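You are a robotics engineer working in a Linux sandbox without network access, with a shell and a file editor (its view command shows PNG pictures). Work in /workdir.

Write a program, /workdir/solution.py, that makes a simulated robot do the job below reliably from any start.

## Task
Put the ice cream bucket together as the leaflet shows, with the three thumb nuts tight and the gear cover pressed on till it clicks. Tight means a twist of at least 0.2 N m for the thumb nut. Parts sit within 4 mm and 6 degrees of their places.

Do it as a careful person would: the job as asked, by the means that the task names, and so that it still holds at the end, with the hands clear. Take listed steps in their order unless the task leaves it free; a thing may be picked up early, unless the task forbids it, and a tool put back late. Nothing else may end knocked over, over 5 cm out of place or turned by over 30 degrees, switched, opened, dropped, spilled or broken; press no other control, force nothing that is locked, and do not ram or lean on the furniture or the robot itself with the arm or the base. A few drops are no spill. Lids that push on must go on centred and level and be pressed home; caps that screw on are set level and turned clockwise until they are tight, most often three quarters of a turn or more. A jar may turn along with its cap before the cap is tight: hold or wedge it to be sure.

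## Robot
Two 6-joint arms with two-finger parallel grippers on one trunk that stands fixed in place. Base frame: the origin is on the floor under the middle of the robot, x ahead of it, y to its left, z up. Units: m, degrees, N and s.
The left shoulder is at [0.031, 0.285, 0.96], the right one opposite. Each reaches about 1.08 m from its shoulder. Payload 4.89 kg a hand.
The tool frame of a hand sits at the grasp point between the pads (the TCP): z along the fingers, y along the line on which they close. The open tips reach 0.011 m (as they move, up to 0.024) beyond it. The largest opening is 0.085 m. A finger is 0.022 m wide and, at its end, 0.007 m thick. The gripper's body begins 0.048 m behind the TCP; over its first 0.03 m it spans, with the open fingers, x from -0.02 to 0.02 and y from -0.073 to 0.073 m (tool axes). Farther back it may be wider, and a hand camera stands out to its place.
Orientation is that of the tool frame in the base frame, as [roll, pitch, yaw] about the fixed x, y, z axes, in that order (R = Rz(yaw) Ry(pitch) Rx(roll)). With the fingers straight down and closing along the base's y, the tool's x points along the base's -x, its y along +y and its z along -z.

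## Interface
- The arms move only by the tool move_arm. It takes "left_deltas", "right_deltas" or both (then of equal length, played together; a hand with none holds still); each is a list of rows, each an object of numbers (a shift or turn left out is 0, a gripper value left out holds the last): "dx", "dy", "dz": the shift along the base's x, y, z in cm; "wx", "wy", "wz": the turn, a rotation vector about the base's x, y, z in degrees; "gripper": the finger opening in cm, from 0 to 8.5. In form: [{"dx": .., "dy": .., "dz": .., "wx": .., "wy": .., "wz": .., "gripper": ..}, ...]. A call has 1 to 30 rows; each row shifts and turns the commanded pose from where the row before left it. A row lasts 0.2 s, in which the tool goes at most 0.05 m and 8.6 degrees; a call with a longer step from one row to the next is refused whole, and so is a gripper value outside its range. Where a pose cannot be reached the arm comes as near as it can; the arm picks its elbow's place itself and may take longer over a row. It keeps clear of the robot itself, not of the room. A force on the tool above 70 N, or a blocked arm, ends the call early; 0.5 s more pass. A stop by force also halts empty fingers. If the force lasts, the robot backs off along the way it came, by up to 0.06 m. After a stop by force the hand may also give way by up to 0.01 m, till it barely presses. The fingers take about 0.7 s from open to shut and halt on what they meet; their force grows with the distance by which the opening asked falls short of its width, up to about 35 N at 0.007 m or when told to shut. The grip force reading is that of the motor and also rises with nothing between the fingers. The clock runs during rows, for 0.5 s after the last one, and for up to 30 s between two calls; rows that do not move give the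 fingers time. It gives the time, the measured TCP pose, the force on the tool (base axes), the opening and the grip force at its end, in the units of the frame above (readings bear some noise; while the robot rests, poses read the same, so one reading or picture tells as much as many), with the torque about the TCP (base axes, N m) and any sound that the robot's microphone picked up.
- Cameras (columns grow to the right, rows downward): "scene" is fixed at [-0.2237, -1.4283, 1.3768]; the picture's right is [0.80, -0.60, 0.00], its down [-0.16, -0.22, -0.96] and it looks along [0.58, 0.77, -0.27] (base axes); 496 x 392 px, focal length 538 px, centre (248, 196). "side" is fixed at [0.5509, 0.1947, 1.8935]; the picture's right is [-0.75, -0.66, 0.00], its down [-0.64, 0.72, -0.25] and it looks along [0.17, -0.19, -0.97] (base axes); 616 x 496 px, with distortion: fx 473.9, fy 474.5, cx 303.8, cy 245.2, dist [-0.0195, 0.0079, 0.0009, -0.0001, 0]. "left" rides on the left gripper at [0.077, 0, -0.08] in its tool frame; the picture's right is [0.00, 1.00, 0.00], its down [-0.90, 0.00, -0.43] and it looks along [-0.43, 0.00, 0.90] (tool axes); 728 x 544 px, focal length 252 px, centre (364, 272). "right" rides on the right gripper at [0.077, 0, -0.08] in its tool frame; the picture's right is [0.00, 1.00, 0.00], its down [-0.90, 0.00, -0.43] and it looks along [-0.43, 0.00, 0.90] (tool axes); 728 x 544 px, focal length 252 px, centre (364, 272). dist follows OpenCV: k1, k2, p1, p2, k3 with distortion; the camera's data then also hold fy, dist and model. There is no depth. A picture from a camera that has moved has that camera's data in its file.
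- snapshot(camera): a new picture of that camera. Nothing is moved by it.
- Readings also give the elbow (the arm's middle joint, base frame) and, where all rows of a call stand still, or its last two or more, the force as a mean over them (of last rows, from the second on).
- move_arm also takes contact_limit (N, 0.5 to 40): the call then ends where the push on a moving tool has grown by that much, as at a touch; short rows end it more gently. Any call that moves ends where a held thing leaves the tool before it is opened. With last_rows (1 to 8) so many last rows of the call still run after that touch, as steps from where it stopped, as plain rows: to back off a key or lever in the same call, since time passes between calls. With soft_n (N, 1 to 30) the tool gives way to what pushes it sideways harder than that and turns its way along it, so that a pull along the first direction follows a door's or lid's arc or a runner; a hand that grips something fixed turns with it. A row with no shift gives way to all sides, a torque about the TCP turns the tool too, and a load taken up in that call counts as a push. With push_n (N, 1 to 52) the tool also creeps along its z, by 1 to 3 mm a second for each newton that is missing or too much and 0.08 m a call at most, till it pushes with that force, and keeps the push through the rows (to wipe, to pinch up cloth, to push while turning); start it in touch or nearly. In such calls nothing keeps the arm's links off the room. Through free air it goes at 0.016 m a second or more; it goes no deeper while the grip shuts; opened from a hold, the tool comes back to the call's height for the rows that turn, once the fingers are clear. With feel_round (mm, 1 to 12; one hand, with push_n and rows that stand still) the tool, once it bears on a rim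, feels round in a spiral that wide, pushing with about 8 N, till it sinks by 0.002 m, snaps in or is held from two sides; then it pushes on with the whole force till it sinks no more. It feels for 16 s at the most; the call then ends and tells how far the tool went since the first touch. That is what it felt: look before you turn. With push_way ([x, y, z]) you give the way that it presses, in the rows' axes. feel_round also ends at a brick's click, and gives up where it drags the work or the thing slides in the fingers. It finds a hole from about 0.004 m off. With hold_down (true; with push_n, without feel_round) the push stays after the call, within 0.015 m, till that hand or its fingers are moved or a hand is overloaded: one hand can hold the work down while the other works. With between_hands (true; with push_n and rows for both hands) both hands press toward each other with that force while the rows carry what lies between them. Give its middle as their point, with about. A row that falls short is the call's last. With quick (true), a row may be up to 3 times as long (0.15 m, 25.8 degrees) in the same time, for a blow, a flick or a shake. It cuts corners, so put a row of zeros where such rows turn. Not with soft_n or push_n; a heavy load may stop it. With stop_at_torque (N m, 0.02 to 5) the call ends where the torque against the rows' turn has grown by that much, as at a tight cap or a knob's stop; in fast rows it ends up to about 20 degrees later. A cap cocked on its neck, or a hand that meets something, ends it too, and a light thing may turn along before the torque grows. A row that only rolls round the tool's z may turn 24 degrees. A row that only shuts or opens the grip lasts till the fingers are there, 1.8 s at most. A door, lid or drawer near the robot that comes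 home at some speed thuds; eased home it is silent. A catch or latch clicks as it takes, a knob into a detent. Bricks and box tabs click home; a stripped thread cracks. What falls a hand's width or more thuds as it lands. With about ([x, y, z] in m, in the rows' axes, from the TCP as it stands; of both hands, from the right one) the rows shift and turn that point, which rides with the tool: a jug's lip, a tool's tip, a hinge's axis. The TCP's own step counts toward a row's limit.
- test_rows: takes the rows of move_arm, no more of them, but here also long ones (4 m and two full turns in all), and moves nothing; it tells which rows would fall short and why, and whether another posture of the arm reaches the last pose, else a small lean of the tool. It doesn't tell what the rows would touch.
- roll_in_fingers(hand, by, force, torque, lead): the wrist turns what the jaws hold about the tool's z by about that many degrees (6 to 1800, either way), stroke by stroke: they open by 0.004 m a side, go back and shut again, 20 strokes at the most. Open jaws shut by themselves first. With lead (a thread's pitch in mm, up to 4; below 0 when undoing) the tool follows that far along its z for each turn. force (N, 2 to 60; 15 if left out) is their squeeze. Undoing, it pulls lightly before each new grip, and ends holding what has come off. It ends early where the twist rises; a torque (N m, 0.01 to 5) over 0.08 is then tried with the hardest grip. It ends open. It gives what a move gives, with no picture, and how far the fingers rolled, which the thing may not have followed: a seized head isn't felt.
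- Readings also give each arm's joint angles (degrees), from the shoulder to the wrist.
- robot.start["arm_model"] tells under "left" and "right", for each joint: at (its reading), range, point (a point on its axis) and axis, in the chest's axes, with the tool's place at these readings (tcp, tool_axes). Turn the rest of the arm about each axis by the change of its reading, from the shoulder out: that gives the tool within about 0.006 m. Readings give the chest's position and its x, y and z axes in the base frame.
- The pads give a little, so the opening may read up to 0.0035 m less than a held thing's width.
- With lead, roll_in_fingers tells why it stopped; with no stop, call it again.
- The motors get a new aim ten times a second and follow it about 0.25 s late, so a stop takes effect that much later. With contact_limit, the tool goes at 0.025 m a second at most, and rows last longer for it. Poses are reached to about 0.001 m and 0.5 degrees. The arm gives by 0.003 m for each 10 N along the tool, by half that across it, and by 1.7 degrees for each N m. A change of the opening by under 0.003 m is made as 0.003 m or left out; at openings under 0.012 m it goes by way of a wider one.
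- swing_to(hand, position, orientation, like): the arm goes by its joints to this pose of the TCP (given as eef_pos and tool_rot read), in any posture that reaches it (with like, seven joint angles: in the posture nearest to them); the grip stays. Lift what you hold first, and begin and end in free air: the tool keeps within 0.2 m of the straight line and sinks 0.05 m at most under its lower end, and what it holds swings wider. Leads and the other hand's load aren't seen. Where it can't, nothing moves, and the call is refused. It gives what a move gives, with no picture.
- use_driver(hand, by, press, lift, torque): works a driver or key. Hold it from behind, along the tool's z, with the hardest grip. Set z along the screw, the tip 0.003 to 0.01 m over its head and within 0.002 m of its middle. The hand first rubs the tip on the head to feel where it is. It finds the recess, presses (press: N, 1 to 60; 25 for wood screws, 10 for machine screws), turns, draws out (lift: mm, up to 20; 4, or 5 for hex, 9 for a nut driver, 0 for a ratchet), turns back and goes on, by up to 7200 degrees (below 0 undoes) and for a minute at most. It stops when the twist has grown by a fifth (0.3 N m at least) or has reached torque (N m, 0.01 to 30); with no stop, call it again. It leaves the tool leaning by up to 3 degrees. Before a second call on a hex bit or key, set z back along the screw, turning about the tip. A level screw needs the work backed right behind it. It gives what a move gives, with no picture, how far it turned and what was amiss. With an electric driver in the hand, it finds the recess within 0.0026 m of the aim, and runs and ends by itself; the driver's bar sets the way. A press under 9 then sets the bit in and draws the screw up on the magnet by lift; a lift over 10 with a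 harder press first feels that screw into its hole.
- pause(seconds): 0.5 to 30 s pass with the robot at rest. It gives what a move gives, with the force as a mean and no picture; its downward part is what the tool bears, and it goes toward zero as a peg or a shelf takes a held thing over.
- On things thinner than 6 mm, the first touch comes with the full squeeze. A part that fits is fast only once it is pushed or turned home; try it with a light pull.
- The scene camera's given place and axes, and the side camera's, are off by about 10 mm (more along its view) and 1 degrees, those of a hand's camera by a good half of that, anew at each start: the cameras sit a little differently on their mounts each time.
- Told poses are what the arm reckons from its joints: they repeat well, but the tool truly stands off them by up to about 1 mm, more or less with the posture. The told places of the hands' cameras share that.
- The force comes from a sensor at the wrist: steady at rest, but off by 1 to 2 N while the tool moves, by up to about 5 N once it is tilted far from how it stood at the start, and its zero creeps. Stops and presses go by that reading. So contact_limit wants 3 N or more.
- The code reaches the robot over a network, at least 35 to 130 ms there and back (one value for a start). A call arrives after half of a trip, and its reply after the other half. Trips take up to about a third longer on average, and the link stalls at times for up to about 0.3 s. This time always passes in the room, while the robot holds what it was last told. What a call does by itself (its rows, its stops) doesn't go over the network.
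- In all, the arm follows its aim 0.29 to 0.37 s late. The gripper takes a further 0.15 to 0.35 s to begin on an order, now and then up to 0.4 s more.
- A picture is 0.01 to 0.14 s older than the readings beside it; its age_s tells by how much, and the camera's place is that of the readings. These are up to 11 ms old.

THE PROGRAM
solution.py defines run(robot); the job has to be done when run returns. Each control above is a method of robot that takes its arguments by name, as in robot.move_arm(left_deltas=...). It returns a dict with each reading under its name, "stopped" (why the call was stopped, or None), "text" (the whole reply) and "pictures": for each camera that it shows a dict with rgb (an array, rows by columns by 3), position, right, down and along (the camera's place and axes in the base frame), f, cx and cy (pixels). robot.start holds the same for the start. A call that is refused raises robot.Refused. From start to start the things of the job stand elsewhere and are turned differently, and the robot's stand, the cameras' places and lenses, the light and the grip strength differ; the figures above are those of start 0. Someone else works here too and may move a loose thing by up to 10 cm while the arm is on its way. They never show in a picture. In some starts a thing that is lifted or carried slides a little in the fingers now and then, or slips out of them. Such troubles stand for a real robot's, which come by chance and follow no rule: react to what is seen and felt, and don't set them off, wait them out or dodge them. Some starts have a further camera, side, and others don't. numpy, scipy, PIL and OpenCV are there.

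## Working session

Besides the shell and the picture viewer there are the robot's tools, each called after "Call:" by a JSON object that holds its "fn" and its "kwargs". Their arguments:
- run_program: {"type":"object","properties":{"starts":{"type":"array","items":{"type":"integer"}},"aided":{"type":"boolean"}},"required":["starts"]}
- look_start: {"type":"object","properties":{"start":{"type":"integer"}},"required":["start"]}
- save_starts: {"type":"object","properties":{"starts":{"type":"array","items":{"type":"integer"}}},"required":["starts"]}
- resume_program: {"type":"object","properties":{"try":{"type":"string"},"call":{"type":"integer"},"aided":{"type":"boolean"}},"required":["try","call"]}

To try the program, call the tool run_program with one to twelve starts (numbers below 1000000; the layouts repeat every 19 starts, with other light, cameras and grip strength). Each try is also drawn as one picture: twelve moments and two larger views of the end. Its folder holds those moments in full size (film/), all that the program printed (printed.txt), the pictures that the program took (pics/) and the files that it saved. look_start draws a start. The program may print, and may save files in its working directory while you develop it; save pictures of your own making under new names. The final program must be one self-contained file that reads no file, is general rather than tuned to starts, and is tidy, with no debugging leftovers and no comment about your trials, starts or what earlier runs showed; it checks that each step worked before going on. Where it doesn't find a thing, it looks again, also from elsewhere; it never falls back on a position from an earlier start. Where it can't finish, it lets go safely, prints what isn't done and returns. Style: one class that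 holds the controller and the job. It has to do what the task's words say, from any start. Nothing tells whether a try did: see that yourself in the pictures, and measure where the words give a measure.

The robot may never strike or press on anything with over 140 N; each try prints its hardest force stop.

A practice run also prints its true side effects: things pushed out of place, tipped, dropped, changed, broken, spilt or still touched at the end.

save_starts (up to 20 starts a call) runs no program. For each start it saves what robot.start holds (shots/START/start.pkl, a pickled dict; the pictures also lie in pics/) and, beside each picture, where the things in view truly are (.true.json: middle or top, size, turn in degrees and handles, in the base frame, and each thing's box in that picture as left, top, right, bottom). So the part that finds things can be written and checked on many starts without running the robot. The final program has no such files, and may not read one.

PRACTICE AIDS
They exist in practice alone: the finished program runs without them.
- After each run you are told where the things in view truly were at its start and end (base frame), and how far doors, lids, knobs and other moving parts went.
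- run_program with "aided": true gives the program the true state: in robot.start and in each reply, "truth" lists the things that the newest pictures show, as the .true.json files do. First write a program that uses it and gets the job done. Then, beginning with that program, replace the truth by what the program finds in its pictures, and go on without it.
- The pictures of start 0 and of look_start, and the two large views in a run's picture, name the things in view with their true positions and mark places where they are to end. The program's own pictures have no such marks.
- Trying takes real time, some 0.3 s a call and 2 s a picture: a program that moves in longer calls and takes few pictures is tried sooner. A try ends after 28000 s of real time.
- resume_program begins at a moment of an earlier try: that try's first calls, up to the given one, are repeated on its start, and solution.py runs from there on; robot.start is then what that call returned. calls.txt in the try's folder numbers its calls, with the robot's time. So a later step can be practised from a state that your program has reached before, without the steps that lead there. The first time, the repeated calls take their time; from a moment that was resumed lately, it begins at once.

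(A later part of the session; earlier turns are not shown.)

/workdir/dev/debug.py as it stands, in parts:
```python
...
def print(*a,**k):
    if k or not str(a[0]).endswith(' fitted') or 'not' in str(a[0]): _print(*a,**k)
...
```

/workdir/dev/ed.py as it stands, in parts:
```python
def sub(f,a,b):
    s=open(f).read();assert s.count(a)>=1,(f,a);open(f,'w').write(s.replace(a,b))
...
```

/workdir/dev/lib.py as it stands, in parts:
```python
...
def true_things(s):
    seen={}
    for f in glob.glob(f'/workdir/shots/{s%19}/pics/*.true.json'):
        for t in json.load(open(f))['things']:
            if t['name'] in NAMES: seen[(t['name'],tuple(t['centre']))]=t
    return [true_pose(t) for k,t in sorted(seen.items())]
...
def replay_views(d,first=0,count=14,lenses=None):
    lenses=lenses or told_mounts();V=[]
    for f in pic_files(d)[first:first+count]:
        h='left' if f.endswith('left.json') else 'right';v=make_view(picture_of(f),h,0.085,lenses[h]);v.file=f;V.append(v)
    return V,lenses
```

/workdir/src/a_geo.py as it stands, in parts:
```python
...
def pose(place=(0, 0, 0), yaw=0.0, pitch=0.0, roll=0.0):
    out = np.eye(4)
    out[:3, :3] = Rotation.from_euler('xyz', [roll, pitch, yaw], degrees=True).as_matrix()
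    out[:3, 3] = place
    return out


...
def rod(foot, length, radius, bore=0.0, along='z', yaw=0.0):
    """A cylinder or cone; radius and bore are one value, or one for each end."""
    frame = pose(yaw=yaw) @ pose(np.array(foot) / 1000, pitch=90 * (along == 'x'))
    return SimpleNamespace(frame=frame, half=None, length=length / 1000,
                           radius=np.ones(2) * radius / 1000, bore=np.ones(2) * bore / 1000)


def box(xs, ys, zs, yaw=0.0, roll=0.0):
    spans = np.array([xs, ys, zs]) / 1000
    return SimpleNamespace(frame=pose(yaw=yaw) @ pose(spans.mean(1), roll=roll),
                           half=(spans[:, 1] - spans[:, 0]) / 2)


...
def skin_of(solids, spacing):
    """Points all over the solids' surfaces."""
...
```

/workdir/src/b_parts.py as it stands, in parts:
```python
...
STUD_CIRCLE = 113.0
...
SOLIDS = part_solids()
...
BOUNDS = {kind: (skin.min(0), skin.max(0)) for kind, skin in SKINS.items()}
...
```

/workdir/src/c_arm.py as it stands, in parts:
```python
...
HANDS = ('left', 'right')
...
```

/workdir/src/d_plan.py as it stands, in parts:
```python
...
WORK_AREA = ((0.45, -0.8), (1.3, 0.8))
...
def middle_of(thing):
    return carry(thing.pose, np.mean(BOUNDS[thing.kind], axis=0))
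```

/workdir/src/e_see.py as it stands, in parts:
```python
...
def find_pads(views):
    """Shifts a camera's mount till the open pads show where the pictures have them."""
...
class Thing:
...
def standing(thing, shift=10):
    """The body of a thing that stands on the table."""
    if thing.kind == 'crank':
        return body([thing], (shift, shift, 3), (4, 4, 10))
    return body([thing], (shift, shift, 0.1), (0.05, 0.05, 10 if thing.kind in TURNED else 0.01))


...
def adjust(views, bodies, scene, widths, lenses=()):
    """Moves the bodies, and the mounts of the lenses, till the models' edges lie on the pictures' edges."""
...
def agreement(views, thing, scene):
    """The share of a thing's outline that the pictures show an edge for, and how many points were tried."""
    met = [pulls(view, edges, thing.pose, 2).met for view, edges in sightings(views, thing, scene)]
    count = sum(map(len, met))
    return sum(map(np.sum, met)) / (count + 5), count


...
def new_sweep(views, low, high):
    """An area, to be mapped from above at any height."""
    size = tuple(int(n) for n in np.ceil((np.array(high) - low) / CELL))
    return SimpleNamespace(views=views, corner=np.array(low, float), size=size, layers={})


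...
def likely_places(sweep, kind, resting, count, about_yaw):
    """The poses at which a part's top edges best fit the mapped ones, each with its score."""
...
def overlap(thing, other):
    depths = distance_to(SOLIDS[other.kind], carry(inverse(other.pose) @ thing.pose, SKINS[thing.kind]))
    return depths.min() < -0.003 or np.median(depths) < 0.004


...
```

```bash
cd /workdir && cat src/c_arm.py src/d_plan.py; cat dev/lib.py dev/t5.py dev/debug.py dev/ed.py
```

```text
# ---------------------------------------------------------------- the arms and hands

HANDS = ('left', 'right')
DOWN = pose(pitch=180)
SHOULDER = np.array([0.06, 0.42, 0.96])
UPPER_ARM, FOREARM, SIDE_STEP, WRIST_LINK, HAND_LENGTH = 0.425, 0.392, 0.134, 0.1, 0.242
JOINT_RANGES = np.array([[-170, 170], [-95, 112], [2, 164], [-66, 273], [-170, 170], [-175, 175]])
FULL_STRETCH = 0.812
WIDEST = 0.085
SETTLING_ROWS = 4


def cross(a, b):
    return np.array([a[1] * b[2] - a[2] * b[1], a[2] * b[0] - a[0] * b[2], a[0] * b[1] - a[1] * b[0]])


def mirror(hand):
    return np.array([1.0, 1.0 if hand == 'left' else -1.0, 1.0])


def posture(hand, tool):
    """The elbow-up posture for a tool pose: joint angles, stretch, and points along wrist and forearm."""
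    flip = mirror(hand)
    x, z = tool[:3, 0] * flip, tool[:3, 2] * flip
    wrist = tool[:3, 3] * flip - HAND_LENGTH * z - SHOULDER
    heading = math.atan2(wrist[1], wrist[0]) + math.asin(min(1.0, SIDE_STEP / math.hypot(wrist[0], wrist[1])))
    ahead = np.array([math.cos(heading), math.sin(heading), 0])
    aside = cross(ahead, UP)
    link = unit(cross(aside, z))
    joint = wrist - WRIST_LINK * link
    stretch = math.hypot(joint @ ahead, joint[2])
    elbow = math.acos(min(1.0, (stretch ** 2 - UPPER_ARM ** 2 - FOREARM ** 2) / (2 * UPPER_ARM * FOREARM)))
    lift = math.atan2(joint @ ahead, joint[2]) - math.atan2(FOREARM * math.sin(elbow), UPPER_ARM + FOREARM * math.cos(elbow))
    angles = np.degrees([-heading, lift, elbow, lift + elbow + math.atan2(link[2], link @ ahead),
                         math.acos(min(1.0, max(-1.0, z @ aside))), math.atan2(x @ cross(z, link), -x @ link)])
    knee, end = UPPER_ARM * (ahead * math.sin(lift) + UP * math.cos(lift)), joint - SIDE_STEP * aside
    balls = [wrist, wrist + 0.05 * z, (wrist + joint) / 2, joint, (joint + end) / 2]
    balls += [end + share * (knee - end) for share in (0, 0.15, 0.3, 0.45, 0.6)]
    within = (angles > JOINT_RANGES[:, 0] + 3).all() and (angles < JOINT_RANGES[:, 1] - 3).all()
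    return SimpleNamespace(angles=angles, stretch=stretch, balls=(np.array(balls) + SHOULDER) * flip,
                           reached=within and stretch <= FULL_STRETCH and 25 < angles[4] < 155)


def drawn_in(hand, tool):
    """The pose, drawn toward the shoulder as far as is needed to reach it."""
    for _ in range(6):
        beyond = posture(hand, tool).stretch - FULL_STRETCH
        if beyond <= 0:
            break
        tool = pose(unit((SHOULDER * mirror(hand) - tool[:3, 3]) * (1, 1, 0)) * (beyond + 0.002)) @ tool
    return tool


def raised(a, height):
    return pose(UP * height) @ a


def glide(a, b, pace=0.045, long_way=False):
    """Poses from a (left out) to b, a row apart, that turn about the vertical as far as they can."""
    change = b[:3, :3] @ a[:3, :3].T
    yaw = math.degrees(math.atan2(change[1, 0] - change[0, 1], change[0, 0] + change[1, 1]))
    yaw -= math.copysign(360, yaw) * long_way
    step = difference(b, a)
    step[3:] = Rotation.from_matrix(turn(UP, -yaw) @ change).as_rotvec()
    count = max(1, math.ceil(np.linalg.norm(step[:3]) / pace), math.ceil(math.hypot(yaw, math.degrees(np.linalg.norm(step[3:]))) / 7.5))
    return [nudged(nudged(a, share * step), np.r_[0, 0, 0, 0, 0, math.radians(share * yaw)])
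            for share in np.arange(1, count + 1) / count]


def tip_reach(gap):
    """How far the finger tips stand beyond the TCP at this opening."""
    return 0.024 - 0.0571 * (1 - math.sqrt(1 - (gap / 0.1142 - 0.103) ** 2))


def finger_solids(gap):
    """Pads, fingers, links and palm of a gripper, in its tool frame."""
    y, tip = gap * 500, tip_reach(gap) * 1000
    solids = []
    for yaw in (0, 180):
        solids += [box((-11, 11), (y, y + 7), (tip - 37.5, tip), yaw),
                   box((-8, 8), (y + 7, y + 13), (tip - 42, tip - 8), yaw),
                   box((-14, 14), (0.8 * y, y + 19), (-60, tip - 37), yaw),
                   box((-14, 14), (y + 17, y + 33), (-60, tip - 43), yaw),
                   box((-14, 14), (y, min(y + 48, 74)), (-70, tip - 57), yaw)]
    return solids + [box((-20, 20), (-68, 68), (-120, -48))]


@lru_cache(maxsize=None)
def hand_skin(gap_mm):
    """Points all over a hand with its camera."""
    bulk = [rod((0, 0, -190), 110, 42), box((58, 112), (-25, 25), (-125, -70)), box((-55, 58), (-18, 18), (-125, -80)),
            box((30, 90), (-10, 10), (-150, -100))]
    return np.r_[skin_of(finger_solids(gap_mm / 1000), 0.009), skin_of(bulk, 0.015)]


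# ---------------------------------------------------------------- how each part is held, and where it belongs

TABLE = 0.74
CLUTTER_HEIGHT = 0.3
NUT_PITCH, NUT_TORQUE = 1.0, 0.35
ROUND = tuple(range(0, 360, 15))


def handling(host, seat, gates, low, width, opening, spots, yaws=ROUND, proud=0.0, tilt=20, leeway=0):
    """In mm and degrees.  host: the part it is centred on; seat: its height in the bucket; gates: heights over
    the seat at which it is lined up; proud: how far over the seat it first rests; yaws: its turns on the host;
    low: height of the pads' lowest corner on it, or by leeway more; spots: (x, y, yaw) of grips; tilt: the
    hand's most, when fitting it."""
    return SimpleNamespace(host=host, seat=seat / 1000, gates=np.array(gates) / 1000, proud=proud / 1000, yaws=yaws,
                           low=low / 1000, width=width / 1000, opening=opening / 1000, spots=spots, tilt=tilt,
                           leeway=leeway / 1000, release=min(WIDEST, (width + 14) / 1000))


def on_wall(radius):
    return [(*(turn(UP, yaw) @ (0, side * radius, 0))[:2], yaw) for yaw in ROUND for side in (1, -1)]


CENTRED = [(0, 0, yaw) for yaw in ROUND]
PARTS = dict(
    bucket=handling(None, 0, [0], 112, 13, 36, on_wall(93)),
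    can=handling('bucket', 15.5, [130, 16], 90, 5, 26, on_wall(46.6), leeway=8),
    dasher=handling('can', 19.5, [113], 132, 10, 36, CENTRED, yaws=(0, 180)),
    lid=handling('can', 120.5, [66, 12], 14.5, 30, 52, CENTRED),
    frame=handling('bucket', 151.5, [35, 26], 1.5, 74, 85, [(0, 0, yaw) for yaw in (52.5, 232.5, -52.5, 127.5)], yaws=(0,)),
    nut=handling('bucket', 163.4, [14], 5, 26, 46, CENTRED, proud=6, tilt=0),
    gear=handling('dasher', 163.5, [24], 11, 21, 42, CENTRED),
    crank=handling('frame', 187, [19], -9, 8, 30, [(x, 0, yaw) for x in (78, 68, 88) for yaw in (0, 180)], yaws=(0,), tilt=30),
    cover=handling('frame', 163.5, [40, 9], 48, 18, 40, CENTRED, yaws=(0,), proud=3, tilt=0))
STEPS = [('can', None), ('dasher', None), ('lid', None), ('frame', None), *[('nut', stud) for stud in STUDS],
         ('gear', None), ('crank', None), ('cover', None)]
SURVEY = [(0.60, 0.35, 1.12, 0, 0), (0.84, 0.42, 1.08, 0, 10), (0.84, 0.12, 1.08, -15, 15), (0.72, 0.02, 1.05, -20, 0),
          (0.76, 0.18, 1.03, 80, 0), (0.76, 0.40, 1.03, -90, 10), (0.80, 0.25, 1.05, -150, 0)]
WORK_AREA = ((0.45, -0.8), (1.3, 0.8))


@lru_cache(maxsize=None)
def grips_of(kind):
    """Tool poses in a part's own frame that keep the open hand off it, each with its tilt about the closing line."""
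    part, grips = PARTS[kind], []
    for tilt in range(-60, 61, 10):
        height = part.low + 0.008 * math.cos(math.radians(tilt)) + 0.011 * abs(math.sin(math.radians(tilt)))
        for x, y, yaw in part.spots:
            for extra in sorted({0, part.leeway}):
                grip = pose((x / 1000, y / 1000, height + extra), yaw, 180 + tilt) @ pose(UP * (0.008 - tip_reach(part.width)))
                if distance_to(SOLIDS[kind], carry(grip, hand_skin(round(part.opening * 1000)))).min() > 0.002:
                    grips.append((grip, abs(tilt)))
                    break
    return grips


def effort(hand, tool, rise):
    """What it costs the arm to be at a pose and to rise from there (infinite where it can't), and its wrist's roll."""
    low, high = posture(hand, tool), posture(hand, raised(tool, rise))
    if not (low.reached and high.reached):
        return math.inf, 0
    return 20 * high.stretch + 400 * max(0, high.stretch - 0.79) + 0.03 * abs(low.angles[5]) + 15 * (1 + tool[2, 2]), low.angles[5]


def reaches(hand, point, spare=0.012):
    """Whether a hand gets to a point with its fingers straight down, with some reach to spare."""
    return posture(hand, pose(point) @ DOWN).stretch < FULL_STRETCH - spare


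def awkwardness(bucket, spare=0.012):
    """How much of a bucket at this pose is beyond one of the hands; infinite if a stud is beyond both."""
    studs = [sum(reaches(hand, carry(bucket @ pose(yaw=stud), (STUD_CIRCLE / 1000, 0, 0.235)), spare) for hand in HANDS) for stud in STUDS]
    return 6 - sum(studs) + sum(2 for hand in HANDS if not reaches(hand, bucket[:3, 3] + 0.31 * UP)) if min(studs) else math.inf


def in_the_way(thing, track):
    """Whether the bucket would come near a thing along a track, or stand too close to it at the end."""
    skin = skin_now(thing)[::4]
    distances = np.linalg.norm(skin[:, None, :2] - track[:, :2], axis=2)
    needed = np.minimum(np.where(skin[:, 2] > TABLE + 0.12, 0.145, 0.125), distances[:, 0] - 0.002)
    close = np.linalg.norm(middle_of(thing)[:2] - track[[0, -1], :2], axis=1)
    return bool((distances.min(1) < needed).any() or close[1] < min(0.16, close[0] - 0.002))


def skin_now(thing):
    return carry(thing.pose, SKINS[thing.kind])


def middle_of(thing):
    return carry(thing.pose, np.mean(BOUNDS[thing.kind], axis=0))
import os,sys,glob,pickle,json,time
os.environ.setdefault('OPENBLAS_NUM_THREADS','1')
for f in sorted(glob.glob('/workdir/src/[a-e]_*.py')): exec(compile(open(f).read(),f,'exec'))
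np.set_printoptions(precision=2,suppress=True,linewidth=200)
NAMES={'ice cream bucket':'bucket','cream can':'can','dasher':'dasher','can lid':'lid','gear frame':'frame','crown gear':'gear','bucket crank':'crank','gear cover':'cover','thumb nut':'nut','crank rest':'rest'}
MID={'bucket':(-0.013,0,0.0875),'can':(0,0,0.0575),'dasher':(0,0,0.0825),'lid':(0,0,0.0145),'frame':(-0.0045,0,0.023),'gear':(0,0,0.011),'cover':(0,0,0.033),'nut':(0,0,0.0085),'rest':(0,0,0.052),'crank':(0.1025,0,-0.0325)}
def true_pose(t):
    n=NAMES[t['name']]
    T=pose(t['centre'],t['yaw'],-t['tilt'] if n=='crank' else 0)@pose(-np.array(MID[n]))
    if n!='crank' and t['foot_top_z'][0]==0.74: T[2,3]=0.74
    r=Thing(n,T);r.raw=t;return r
def true_things(s):
    seen={}
    for f in glob.glob(f'/workdir/shots/{s%19}/pics/*.true.json'):
        for t in json.load(open(f))['things']:
            if t['name'] in NAMES: seen[(t['name'],tuple(t['centre']))]=t
    return [true_pose(t) for k,t in sorted(seen.items())]
def tool_of(now,hand):
    r,p,y=now[hand+'_tool_rot'];return pose(now[hand+'_eef_pos'],y,p,r)
def new_lens(D,hand):
    told=inverse(tool_of(D['last'],hand))@told_camera(D['pic']);return SimpleNamespace(told=told,mount=told.copy())
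def load_view(f,lenses,hand=None):
    D=pickle.load(open(f,'rb'))
    hand=min(HANDS,key=lambda h:np.linalg.norm(np.array(D['last'][h+'_eef_pos'])-D['pic']['position']))
    if hand not in lenses: lenses[hand]=new_lens(D,hand)
    v=make_view(D['pic'],hand,D['last'][hand+'_finger_gap'],lenses[hand]);v.file=f;v.truth=D['truth'];return v
def survey_views(s,lenses): return [load_view(f,lenses) for f in sorted(glob.glob(f'/workdir/runs/011_start{s}/[lr]0?.pkl'))]
STARTS=(20,22,23,24,25,26,27,28,29,33)
def draw(view,kind,place,others=(),size=440,pad=8):
    E=outline(view,kind,place,others);uv=in_picture(view,E,inverse(camera_of(view))@place)[1]
    if not len(E): return np.zeros((size,size,3),np.uint8)
    met=pulls(view,E,place,2).met
    lo,hi=uv.min(0),uv.max(0);m=(lo+hi)/2;half=max((hi-lo).max()/2+pad,20);k=size/2/half
    A=np.array([[k,0,size/2-k*m[0]],[0,k,size/2-k*m[1]]]);im=cv2.warpAffine(view.rgb[...,::-1].copy(),A,(size,size),flags=cv2.INTER_CUBIC)
    im=(255*(im/255.)**0.8).astype(np.uint8)
    for p,ok in zip(uv@A[:,:2].T+A[:,2],met):
        x,y=int(p[0]+.5),int(p[1]+.5)
        if 1<=x<size-1 and 1<=y<size-1: im[y-1:y+1,x-1:x+1]=(255,255,0) if ok else (255,0,255)
    return im
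def tile(ims,cols,out='/workdir/pics/m.png'):
    H=max(i.shape[0] for i in ims);W=max(i.shape[1] for i in ims);rows=(len(ims)+cols-1)//cols
    M=np.zeros((rows*H,cols*W,3),np.uint8)
    for i,im in enumerate(ims): M[i//cols*H:i//cols*H+im.shape[0],i%cols*W:i%cols*W+im.shape[1]]=im
    cv2.imwrite(out,M)
def run_views(d):
    """views of a debug run by call number, each with the scene as it was thought to be before the look"""
    S=pickle.load(open(f'{d}/end.pkl','rb'));V=pickle.load(open(f'{d}/views.pkl','rb'))
    files=sorted((f for f in glob.glob(f'{d}/pics/*.json') if 'true' not in f and '/000_' not in f),key=lambda f:int(os.path.basename(f).split('_')[0]))[-len(V):]
    return {n:(fn[:-5]+'.png',h,T,g,f,c,tr,th,ld,S['lenses'][h]) for fn,(n,h,T,g,f,c,tr,th,ld) in zip(files,V)}
def get_view(R,n):
    fn,h,T,g,f,c,tr,th,ld,lens=R[n];rgb=cv2.imread(fn)[...,::-1].copy()
    image=cv2.GaussianBlur(rgb.astype(np.float32)@MIX.T,(0,0),0.6)
    v=SimpleNamespace(hand=h,tool=T,gap=g,lens=lens,rgb=rgb,focal=f,centre=c,clear=None,image=image*np.float32(110/np.percentile(image[::4,::4,0],65)),file=fn,truth=tr)
    return v,[Thing(k,p.copy()) for k,p in th]
def pick(th,kind,near=None):
    c=[t for t in th if t.kind==kind];t=c[0] if near is None else min(c,key=lambda t:np.linalg.norm(t.pose[:2,3]-near))
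    return t,[o for o in th if o is not t]

def pic_files(d): return sorted((f for f in glob.glob(f'{d}/pics/*.json') if 'true' not in f and '/000_' not in f),key=lambda f:int(os.path.basename(f).split('_')[0]))
def picture_of(f):
    p=json.load(open(f));p['rgb']=cv2.imread(f[:-4]+'png')[...,::-1].copy();return p
def told_mounts():
    st=pickle.load(open('/workdir/shots/0/start.pkl','rb'));out={}
    for h in HANDS:
        told=inverse(tool_of(st,h))@told_camera(st['pictures'][h]);out[h]=SimpleNamespace(told=told,mount=told.copy())
    return out
def replay_views(d,first=0,count=14,lenses=None):
    lenses=lenses or told_mounts();V=[]
    for f in pic_files(d)[first:first+count]:
        h='left' if f.endswith('left.json') else 'right';v=make_view(picture_of(f),h,0.085,lenses[h]);v.file=f;V.append(v)
    return V,lenses
exec(open('/workdir/dev/lib.py').read())
for d in sys.argv[1:]:
    s=int(d.split('start')[1]);V,L=replay_views(d)
    for h in HANDS: find_pads([v for v in V if v.hand==h])
    adjust(V,[],[],(3,2,2),list(L.values()))
    m0={h:difference(L[h].mount,L[h].told) for h in HANDS}
    th=true_things(s)
    print(s,'before',' '.join('%s %.2f'%(t.kind[:3],agreement(V,t,th)[0]) for t in th))
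    for _ in range(2): adjust(V,[standing(t,2) for t in th],th,(6,5,4,3,2,2,1.5),list(L.values()))
    print('  after',' '.join('%s %.2f'%(t.kind[:3],agreement(V,t,th)[0]) for t in th))
    for h in HANDS:
        d=difference(L[h].mount,L[h].told);print('  ',h,1000*m0[h][:3],np.degrees(m0[h][3:]),'->',1000*d[:3],np.degrees(d[3:]))


# ---- development only
import pickle, time as _time, traceback
NAMES={'ice cream bucket':'bucket','cream can':'can','dasher':'dasher','can lid':'lid','gear frame':'frame','crown gear':'gear','bucket crank':'crank','gear cover':'cover','thumb nut':'nut','crank rest':'rest'}
MID={'bucket':(-0.013,0,0.0875),'can':(0,0,0.0575),'dasher':(0,0,0.0825),'lid':(0,0,0.0145),'frame':(-0.0045,0,0.023),'gear':(0,0,0.011),'cover':(0,0,0.033),'nut':(0,0,0.0085),'rest':(0,0,0.052),'crank':(0.1025,0,-0.0325)}
np.set_printoptions(precision=1,suppress=True,linewidth=250)
class Spy:
    def __init__(s,robot,owner): s._r=robot;s._o=owner;s.n=0;s.start=robot.start;s.Refused=robot.Refused;s.truth=None
    def __getattr__(s,k):
        f=getattr(s._r,k)
        def g(**a):
            s.n+=1
            r=f(**a)
            if r.get('truth'): s.truth=r['truth']
            return r
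        return g
class Debug(Assembler):
    def __init__(s,robot):
        s.logf=open('log.txt','w');s.depth=0;s.views=[]
        Assembler.__init__(s,Spy(robot,s))
    def log(s,*a): print(f'{s.robot.n:4d} {s.now["time"]:6.1f} cpu{_time.process_time():4.0f}',' '*s.depth+' '.join(map(str,a)),file=s.logf,flush=True)
    def err(s,t):
        tr=s.robot.truth
        if isinstance(tr,dict): tr=tr.get('things')
        c=[x for x in tr or [] if NAMES.get(x['name'])==t.kind]
        if not c: return ''
        m=carry(t.pose,MID[t.kind]);x=min(c,key=lambda x:np.linalg.norm(m-x['centre']))
        y=f" dyaw {wrap(yaw_of(t.pose)-x['yaw'],TURNED.get(t.kind,360)):.1f}" if t.kind in TURNED or t.kind=='cover' else ''
        return f"{t.kind} err {1000*(m-x['centre'])}{y} lean {lean_of(t.pose):.1f}/{x['tilt']}"
    def call(s,control,**a):
        try: r=Assembler.call(s,control,**a)
        finally:
            h=s.hand;n=len(a.get(h+'_deltas',[]))
            s.log(control,h[0],n,{k:v for k,v in a.items() if not k.endswith('deltas')} or '',1000*s.tool()[:3,3],f'gap {1000*s.gap():.1f} F',np.array(s.now[h+'_contact_force']),s.now.get('stopped') or '',*[l for l in s.now.get('text','').splitlines() if l.startswith(('heard','note','felt')) or 'short' in l])
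        return r
    def view(s):
        v=Assembler.view(s);s.log('view',s.robot.n,'settled',1000*(v.tool-s.tool())[:3,3]);v.n=s.robot.n;s.views.append((v.n,v.hand,v.tool,v.gap,v.focal,v.centre,s.robot.truth,[(t.kind,t.pose.copy()) for t in s.things],s.load and s.load.thing.kind));return v
    def fit_load(s,view):
        b=s.load.pose.copy()
        try: Assembler.fit_load(s,view)
        finally:
            d=difference(s.load.pose,b);s.log('LOAD %.2f/%d'%agreement([view],s.load.thing,s.things),'moved',1000*d[:3],np.degrees(d[3:]),s.err(s.load.thing))
    def fit_assembly(s,view):
        b=s.built[0].pose.copy()
        try: Assembler.fit_assembly(s,view)
        finally:
            d=difference(s.built[0].pose,b);s.log('ASM',' '.join('%s %.2f/%d'%(t.kind[:3],*agreement([view],t,s.things)) for t in s.built),'moved',1000*d[:3],np.degrees(d[3:]),s.err(s.built[0]))
    def check(s,view,thing,needed):
        b=thing.pose.copy()
        try: Assembler.check(s,view,thing,needed)
        finally:
            if needed or not np.allclose(b,thing.pose): s.log('CHECK %.2f/%d'%agreement([view],thing,s.things),needed,'moved',1000*difference(thing.pose,b)[:3],s.err(thing))
    def take_stock(s):
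        Assembler.take_stock(s)
        for t in s.things: s.log('FOUND',t.kind,1000*t.pose[:3,3],round(yaw_of(t.pose)),s.err(t))
        for h in HANDS:
            d=difference(s.lenses[h].mount,s.lenses[h].told);s.log('MOUNT',h,1000*d[:3],np.degrees(d[3:]))
    def dump(s,name):
        try:
            pickle.dump(s.views,open('views.pkl','wb'))
            pickle.dump(dict(n=s.robot.n,lenses=s.lenses,hand=s.hand,table=s.table,things=[(t.kind,t.pose) for t in s.things],built=[s.things.index(t) for t in s.built]),open(name+'.pkl','wb'))
        except Exception as e: s.log('dump failed',e)
    def install(s,kind,stud):
        s.dump('state%d'%len(s.built));Assembler.install(s,kind,stud)
    def confirm(s,thing,stud):
        try: Assembler.confirm(s,thing,stud)
        finally:
            d=difference(thing.pose,s.seat_of(thing.kind,stud));s.log('SITS',1000*d[:3],np.degrees(d[3:]),s.err(thing))
def _trace(name):
    f=getattr(Debug,name)
    def g(s,*a,**k):
        s.log('>',name,*[x.kind if hasattr(x,'kind') else f'{x.thing.kind} {x.hand} tilt {180-lean_of(x.thing.pose@x.grip):.0f} cost {x.cost:.0f}' if hasattr(x,'thing') else x for x in a if not callable(x) and not isinstance(x,(list,np.ndarray))]);s.depth+=1
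        try: return f(s,*a,**k)
        except (Mishap,Impasse) as e:
            if not getattr(e,'told',0): s.log('!!',type(e).__name__,e);e.told=1
            raise
        finally: s.depth-=1
    setattr(Debug,name,g)
for _n in 'take_stock bring_bucket_near pull_bucket shift_aside take lift set_down let_go insert line_up sink tighten press_home confirm find_again find_slot free_hand put_away search_near fit park'.split(): _trace(_n)
_print=print
def print(*a,**k):
    if k or not str(a[0]).endswith(' fitted') or 'not' in str(a[0]): _print(*a,**k)
def run(robot):
    d=Debug(robot)
    try: d.work()
    except Exception: _print(traceback.format_exc()[-900:])
    d.dump('end');_print('built',len(d.built),'t',round(d.now['time']),'cpu',round(_time.process_time()),'calls',d.robot.n)
def sub(f,a,b):
    s=open(f).read();assert s.count(a)>=1,(f,a);open(f,'w').write(s.replace(a,b))
def between(f,a,b,new):
    s=open(f).read();i=s.index(a);j=s.index(b,i);open(f,'w').write(s[:i]+new+s[j:])
A_,B_,C_,D,E_,F=['/workdir/src/'+n+'.py' for n in 'a_geo b_parts c_arm d_plan e_see f_job'.split()]
```

```bash
cd /workdir && python - <<'E'
exec(open('dev/ed.py').read())
sub('dev/t6.py',"    c=min((x for x in th if x.kind==t.kind),key=lambda x:np.linalg.norm(middle_of(x)-middle_of(t)))\n","    c=min((x for x in th if x.kind==t.kind),key=lambda x:np.linalg.norm(middle_of(x)-middle_of(t)),default=None)\n    if c is None: return -1,0\n")
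E
time J=2 python dev/t6.py runs/015_start{5,12,15,0,1,6,7,8,9,10,11} runs/014_start{3,4,13,14}
```

```text
runs/015_start5 marks buc 0.27/2/0 fra 0.57/2/-1 can 0.37/5/0 lid 0.30/5/0 cov 0.49/6/0 gea 0.54/2/0
     after buc 0.63/0/0 fra 0.82/3/-0 can 0.66/2/0 lid 0.85/1/0 cov 0.88/1/0 gea 0.73/3/0 cpu 13
     12 buc 0.63/0.5/0 fra 0.82/3.2/-0 res 0.68/-1.0/0 can 0.67/1.3/0 lid 0.86/0.7/0 cov 0.89/0.6/0 das 0.70/0.5/0 gea 0.72/2.9/0 nut 0.84/2.6/0 nut 0.83/3.2/0 nut 0.82/2.8/0 cra 0.59/1.0/-0 cpu 35
runs/015_start12 marks buc 0.43/1/-1 fra 0.39/2/-0 can 0.34/2/0 lid 0.49/4/0 cov 0.33/2/0 gea 0.58/2/0
     after buc 0.80/1/-0 fra 0.85/1/-0 can 0.74/2/0 lid 0.90/2/0 cov 0.81/1/0 gea 0.85/1/0 cpu 12
     11 buc 0.79/1.2/0 fra 0.85/1.2/-0 res 0.71/1.1/1 lid 0.90/1.5/0 cov 0.83/0.7/0 das 0.69/0.3/-0 gea 0.85/1.0/0 nut 0.90/0.9/0 nut 0.88/0.4/0 nut 0.88/0.2/0 cra 0.59/2.0/0 cpu 35
runs/015_start15 marks buc 0.50/1/0 fra 0.43/2/1 can 0.49/3/0 lid 0.69/3/0 cov 0.61/3/0 gea 0.46/3/0
     after buc 0.69/1/-0 fra 0.77/1/-0 can 0.72/1/0 lid 0.92/1/0 cov 0.87/2/0 gea 0.73/2/0 cpu 11
     12 buc 0.71/0.9/-0 fra 0.77/1.2/-0 res 0.66/1.1/-0 can 0.73/1.2/0 lid 0.92/1.4/0 cov 0.89/1.7/0 das 0.72/0.7/-0 gea 0.71/1.6/0 nut 0.91/1.5/0 nut 0.75/2.0/0 nut 0.67/0.9/0 cra 0.59/1.3/-0 cpu 33
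runs/015_start0 marks buc 0.66/0/0 fra 0.58/2/0 can 0.71/1/0 lid 0.91/2/0 cov 0.80/2/0 gea 0.62/0/0
     after buc 0.75/1/-0 fra 0.78/2/0 can 0.81/2/0 lid 0.92/2/0 cov 0.89/2/0 gea 0.85/1/0 cpu 11
     12 buc 0.75/0.8/0 fra 0.77/2.4/0 res 0.76/1.2/0 can 0.81/1.8/0 lid 0.92/2.1/0 cov 0.89/1.6/0 das 0.75/1.0/-0 gea 0.83/1.0/0 nut 0.88/1.7/0 nut 0.73/0.7/0 nut 0.64/1.7/0 cra 0.68/1.0/-0 cpu 33
runs/015_start1 marks buc 0.66/2/0 fra 0.52/2/-0 can 0.82/2/0 lid 0.89/1/0 cov 0.75/1/0 gea 0.54/2/0
     after buc 0.82/2/0 fra 0.80/1/0 can 0.82/2/0 lid 0.90/1/0 cov 0.83/1/0 gea 0.82/1/0 cpu 11
     12 buc 0.82/1.6/0 fra 0.80/0.7/0 res 0.75/1.0/0 can 0.82/1.8/0 lid 0.91/1.0/0 cov 0.83/0.8/0 das 0.82/0.4/0 gea 0.81/1.0/0 nut 0.86/0.7/0 nut 0.80/1.0/0 nut 0.68/0.5/0 cra 0.67/1.2/-0 cpu 34
runs/015_start6 marks buc 0.62/19/105 fra 0.54/1/-0 can 0.62/3/0 lid 0.82/2/0 cov 0.53/2/0 gea 0.62/2/0
     after buc 0.77/19/105 fra 0.75/1/-0 can 0.82/0/0 lid 0.88/1/0 cov 0.79/1/0 gea 0.80/2/0 cpu 11
     11 buc 0.81/1.4/-0 fra 0.73/1.3/-0 res 0.74/0.2/0 lid 0.89/1.3/0 cov 0.79/0.5/0 das 0.79/0.6/1 gea 0.79/2.0/0 nut 0.84/1.0/0 nut 0.79/1.9/0 nut 0.71/1.8/0 cra 0.67/0.8/0 cpu 34
runs/015_start7 marks buc 0.68/2/0 fra 0.66/2/0 can 0.59/3/0 lid 0.88/3/0 cov 0.80/2/0 gea 0.73/2/0
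     after buc 0.71/1/0 fra 0.80/2/0 can 0.76/2/0 lid 0.88/2/0 cov 0.80/2/0 gea 0.82/2/0 cpu 11
     12 buc 0.67/1.5/0 fra 0.80/1.8/0 res 0.70/1.8/-0 can 0.76/1.8/0 lid 0.88/1.9/0 cov 0.81/2.0/0 das 0.69/1.4/-1 gea 0.82/1.5/0 nut 0.89/1.6/0 nut 0.80/1.7/0 nut 0.71/1.5/0 cra 0.48/2.5/0 cpu 34
runs/015_start8 marks buc 0.71/1/0 fra 0.62/1/-0 can 0.59/2/0 lid 0.87/1/0 cov 0.87/1/0 gea 0.64/1/0
     after buc 0.81/1/-0 fra 0.78/2/-0 can 0.81/1/0 lid 0.87/1/0 cov 0.88/1/0 gea 0.87/2/0 cpu 11
     12 buc 0.81/1.2/0 fra 0.77/2.2/-0 res 0.83/0.4/0 can 0.80/0.6/0 lid 0.86/0.5/0 cov 0.88/0.4/0 das 0.79/0.2/-0 gea 0.87/2.0/0 nut 0.85/2.0/0 nut 0.80/1.9/0 nut 0.69/1.4/0 cra 0.62/1.1/-0 cpu 34
runs/015_start9 marks buc 0.51/1/-1 fra 0.43/3/0 can 0.78/1/0 lid 0.93/1/0 cov 0.82/0/0 gea 0.40/5/0
     after buc 0.71/1/-0 fra 0.70/1/0 can 0.81/1/0 lid 0.93/1/0 cov 0.84/1/0 gea 0.85/2/0 cpu 12
     12 buc 0.71/1.0/-0 fra 0.69/1.0/0 res 0.78/0.6/-0 can 0.81/1.5/0 lid 0.93/0.9/0 cov 0.84/0.9/0 das 0.76/0.8/0 gea 0.83/2.2/0 nut 0.77/0.6/0 nut 0.74/1.3/0 nut 0.48/0.6/0 cra 0.56/0.5/-0 cpu 36
runs/015_start10 marks buc 0.62/1/0 fra 0.51/2/-0 can 0.80/0/0 lid 0.81/1/0 cov 0.88/0/0 gea 0.50/2/0
     after buc 0.72/1/0 fra 0.74/3/0 can 0.82/1/0 lid 0.83/1/0 cov 0.87/1/0 gea 0.77/1/0 cpu 12
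     12 buc 0.68/1.3/0 fra 0.74/2.6/0 res 0.75/0.7/-0 can 0.82/0.9/0 lid 0.83/1.3/0 cov 0.88/0.7/0 das 0.72/0.9/0 gea 0.78/1.6/0 nut 0.84/1.2/0 nut 0.70/1.5/0 nut 0.58/0.8/0 cra 0.61/0.8/1 cpu 37
runs/015_start11 marks buc 0.46/2/-1 fra 0.57/2/-0 can 0.55/1/0 lid 0.82/1/0 cov 0.72/1/0 gea 0.61/1/0
     after buc 0.69/2/0 fra 0.82/3/-0 can 0.80/2/0 lid 0.93/2/0 cov 0.91/1/0 gea 0.86/1/0 cpu 12
     12 buc 0.62/1.6/1 fra 0.83/2.6/-0 res 0.77/0.8/0 can 0.80/1.6/0 lid 0.93/2.3/0 cov 0.91/0.7/0 das 0.73/0.7/0 gea 0.85/1.5/0 nut 0.90/2.3/0 nut 0.81/1.9/0 nut 0.74/1.9/0 cra 0.67/0.6/0 cpu 36
runs/014_start3 marks buc 0.67/1/0 fra 0.67/1/0 can 0.47/3/0 lid 0.88/0/0 cov 0.84/2/0 gea 0.70/0/0
     after buc 0.72/2/0 fra 0.83/2/0 can 0.81/2/0 lid 0.88/1/0 cov 0.90/2/0 gea 0.88/1/0 cpu 12
     12 buc 0.72/1.6/0 fra 0.84/2.1/0 res 0.77/1.3/0 can 0.81/1.8/0 lid 0.87/1.1/0 cov 0.90/2.0/0 das 0.73/1.3/-0 gea 0.87/1.0/0 nut 0.84/0.8/0 nut 0.79/0.6/0 nut 0.80/0.9/0 cra 0.61/1.8/0 cpu 36
runs/014_start4 marks buc 0.52/2/1 fra 0.61/2/0 can 0.41/4/0 lid 0.68/2/0 cov 0.76/1/0 gea 0.57/2/0
     after buc 0.73/2/0 fra 0.71/2/0 can 0.78/2/0 lid 0.86/1/0 cov 0.87/1/0 gea 0.74/2/0 cpu 12
     12 buc 0.71/1.2/0 fra 0.70/1.7/0 res 0.76/1.2/0 can 0.78/1.7/0 lid 0.87/1.0/0 cov 0.87/0.7/0 das 0.76/1.2/0 gea 0.71/1.8/0 nut 0.72/0.6/0 nut 0.78/0.9/0 nut 0.67/0.9/0 cra 0.64/1.1/0 cpu 36
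runs/014_start13 marks buc 0.64/1/1 fra 0.60/1/-0 can 0.49/1/0 lid 0.80/2/0 cov 0.82/1/0 gea 0.71/1/0
     after buc 0.74/1/0 fra 0.79/0/0 can 0.63/0/0 lid 0.92/2/0 cov 0.89/1/0 gea 0.83/1/0 cpu 12
     12 buc 0.71/0.7/0 fra 0.79/0.3/0 res 0.74/0.8/-0 can 0.62/0.6/0 lid 0.92/1.7/0 cov 0.89/1.1/0 das 0.69/1.4/-0 gea 0.83/0.6/0 nut 0.88/1.0/0 nut 0.85/1.3/0 nut 0.76/1.5/0 cra 0.61/0.9/-0 cpu 36
runs/014_start14 marks buc 0.74/1/-0 fra 0.68/1/0 can 0.75/0/0 lid 0.91/1/0 cov 0.84/1/0 gea 0.73/1/0
     after buc 0.79/1/-0 fra 0.82/2/0 can 0.81/0/0 lid 0.94/1/0 cov 0.89/1/0 gea 0.85/2/0 cpu 12
     12 buc 0.80/1.0/-0 fra 0.82/1.5/0 res 0.78/0.4/-0 can 0.81/0.5/0 lid 0.93/0.5/0 cov 0.90/0.9/0 das 0.76/0.3/-0 gea 0.85/2.0/0 nut 0.91/0.8/0 nut 0.83/0.6/0 nut 0.77/1.6/0 cra 0.61/1.4/-0 cpu 37
real	4m44.366s
user	8m43.469s
sys	0m3.396s
```

```bash
cd /workdir && cat > dev/t7.py <<'E'
exec(open('/workdir/dev/lib.py').read())
for d in sys.argv[1:]:
    s=int(d.split('start')[1]);V,L=replay_views(d)
    th=true_things(s);lenses=[L[h] for h in HANDS]
    for h in HANDS: find_pads([v for v in V if v.hand==h])
    adjust(V,[],[],(3,2,2),lenses)
    for _ in range(2): adjust(V,[standing(t,2) for t in th],th,(6,5,4,3,2,2,1.5),lenses)
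    sweep=new_sweep(V,*WORK_AREA)
    for kind in ('can','lid','cover','gear','dasher','nut'):
        print(s,kind,end=': ')
        for sc,p in likely_places(sweep,kind,pose(),8,None):
            n=min(th,key=lambda t:np.linalg.norm((middle_of(t)-p[:3,3])[:2]))
            print('%.2f %s/%.0f'%(sc,n.kind[:3],1000*np.linalg.norm((middle_of(n)-p[:3,3])[:2])),end=' | ')
        print()
    b=[t for t in th if t.kind=='bucket'][0];o=[t for t in th if t is not b]
    SOLIDS['lug']=[box((98.7, 124.7), (-12.8, 12.8), (145.4, 150.8)),rod((STUD_CIRCLE, 0, 150.8), 23.4, 2.6)]
    sk=skin_of(SOLIDS['lug'],0.007);BOUNDS['lug']=(sk.min(0),sk.max(0))
    print([('%d %.2f/%d'%(a,*agreement(V,Thing('lug',b.pose@pose(yaw=a)),o))) for a in (75,180,-75,30,-30,105,-135)])
    can=[t for t in th if t.kind=='can'][0]
    print('overlaps',[t.kind for t in th if t is not can and overlap(can,t)])
E
python dev/t7.py runs/015_start{12,6}
```

```text
12 can: 0.64 can/3 | 0.20 lid/72 | 0.20 lid/71 | 0.17 can/12 | 0.17 lid/85 | 0.16 can/15 | 0.16 can/18 | 0.15 fra/182 | 
12 lid: 0.52 lid/0 | 0.20 buc/11 | 0.18 cov/13 | 0.16 lid/15 | 0.15 lid/20 | 0.15 lid/196 | 0.14 cov/13 | 0.14 buc/15 | 
12 cover: 0.66 cov/0 | 0.22 lid/19 | 0.20 buc/11 | 0.20 fra/169 | 0.19 lid/32 | 0.18 cov/180 | 0.17 nut/238 | 0.17 nut/268 | 
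12 gear: 0.55 gea/1 | 0.33 fra/7 | 0.31 nut/2 | 0.28 nut/3 | 0.24 nut/2 | 0.21 lid/8 | 0.20 nut/90 | 0.20 fra/12 | 
12 dasher: 0.37 das/2 | 0.23 fra/185 | 0.22 fra/147 | 0.20 fra/264 | 0.20 lid/157 | 0.20 fra/327 | 0.20 fra/41 | 0.19 fra/202 | 
12 nut: 0.50 nut/0 | 0.46 nut/1 | 0.44 nut/1 | 0.31 nut/90 | 0.30 nut/105 | 0.29 fra/112 | 0.19 gea/4 | 0.17 res/24 | 
['75 0.62/528', '180 0.68/598', '-75 0.63/413', '30 0.11/417', '-30 0.08/443', '105 0.10/592', '-135 0.08/581']
overlaps []
6 can: 0.63 can/3 | 0.21 lid/76 | 0.19 buc/39 | 0.17 buc/54 | 0.17 lid/62 | 0.17 buc/53 | 0.16 buc/41 | 0.15 buc/46 | 
6 lid: 0.51 lid/1 | 0.17 buc/11 | 0.17 fra/235 | 0.16 cov/12 | 0.16 lid/19 | 0.14 cov/15 | 0.14 nut/1 | 0.14 fra/88 | 
6 cover: 0.61 cov/0 | 0.23 buc/259 | 0.22 cov/16 | 0.19 lid/25 | 0.19 fra/194 | 0.19 buc/12 | 0.19 lid/25 | 0.18 fra/230 | 
6 gear: 0.56 gea/1 | 0.32 nut/1 | 0.31 nut/1 | 0.30 nut/1 | 0.27 fra/5 | 0.23 lid/8 | 0.17 fra/20 | 0.17 fra/16 | 
6 dasher: 0.39 das/1 | 0.20 can/264 | 0.19 can/277 | 0.19 can/257 | 0.19 das/45 | 0.18 gea/459 | 0.18 can/289 | 0.17 buc/246 | 
6 nut: 0.54 nut/1 | 0.51 nut/1 | 0.51 nut/1 | 0.27 fra/112 | 0.26 nut/72 | 0.21 gea/7 | 0.20 fra/111 | 0.17 fra/194 | 
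['75 0.64/364', '180 0.65/508', '-75 0.70/602', '30 0.02/436', '-30 0.07/621', '105 0.03/347', '-135 0.12/583']
overlaps []
```

```bash
cd /workdir && cat > dev/t7.py <<'E'
exec(open('/workdir/dev/lib.py').read())
for d in sys.argv[1:]:
    s=int(d.split('start')[1]);V,L=replay_views(d)
    th=true_things(s);lenses=[L[h] for h in HANDS]
    for h in HANDS: find_pads([v for v in V if v.hand==h])
    adjust(V,[],[],(3,2,2),lenses)
    for _ in range(2): adjust(V,[standing(t,2) for t in th],th,(6,5,4,3,2,2,1.5),lenses)
    sweep=new_sweep(V,*WORK_AREA)
    can=[t for t in th if t.kind=='can'][0];o=[t for t in th if t.kind in('bucket','frame','rest')]
    sc,p=likely_places(sweep,'can',pose(),8,None)[0]
    print(1000*(p-can.pose)[:3,3],[x.kind for x in o if overlap(Thing('can',p),x)])
    for W in ((4,3,2,2),(7,5,4,3,2,2),(10,7,5,3,2,2)):
      for dx,dy in ((0,0),(3,0),(0,3),(-3,0),(0,-3),(2,2),(-2,2),(4,0),(0,4),(-4,0),(0,-4),(6,0),(0,6)):
        t=Thing('can',(pose((dx/1000,dy/1000,0))@can.pose) if dx or dy else p.copy());adjust(V,[standing(t)],o,W);print('%.2f'%agreement(V,t,o)[0],end=' ')
      print(W)
E
python dev/t7.py runs/015_start{12,6}
```

```text
[-3.26 -0.27 -0.02] []
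0.38 0.69 0.39 0.41 0.38 0.44 0.39 0.40 0.40 0.38 0.38 0.36 0.37 (4, 3, 2, 2)
0.74 0.77 0.76 0.76 0.76 0.77 0.76 0.77 0.73 0.74 0.72 0.73 0.38 (7, 5, 4, 3, 2, 2)
0.76 0.77 0.76 0.76 0.76 0.76 0.76 0.77 0.76 0.76 0.76 0.77 0.76 (10, 7, 5, 3, 2, 2)
[-2.61 -1.33  0.15] []
0.41 0.43 0.42 0.43 0.37 0.42 0.44 0.38 0.40 0.40 0.36 0.38 0.37 (4, 3, 2, 2)
0.81 0.80 0.81 0.81 0.80 0.81 0.81 0.81 0.81 0.79 0.81 0.44 0.43 (7, 5, 4, 3, 2, 2)
0.81 0.81 0.81 0.81 0.80 0.80 0.81 0.81 0.81 0.81 0.80 0.81 0.81 (10, 7, 5, 3, 2, 2)
```

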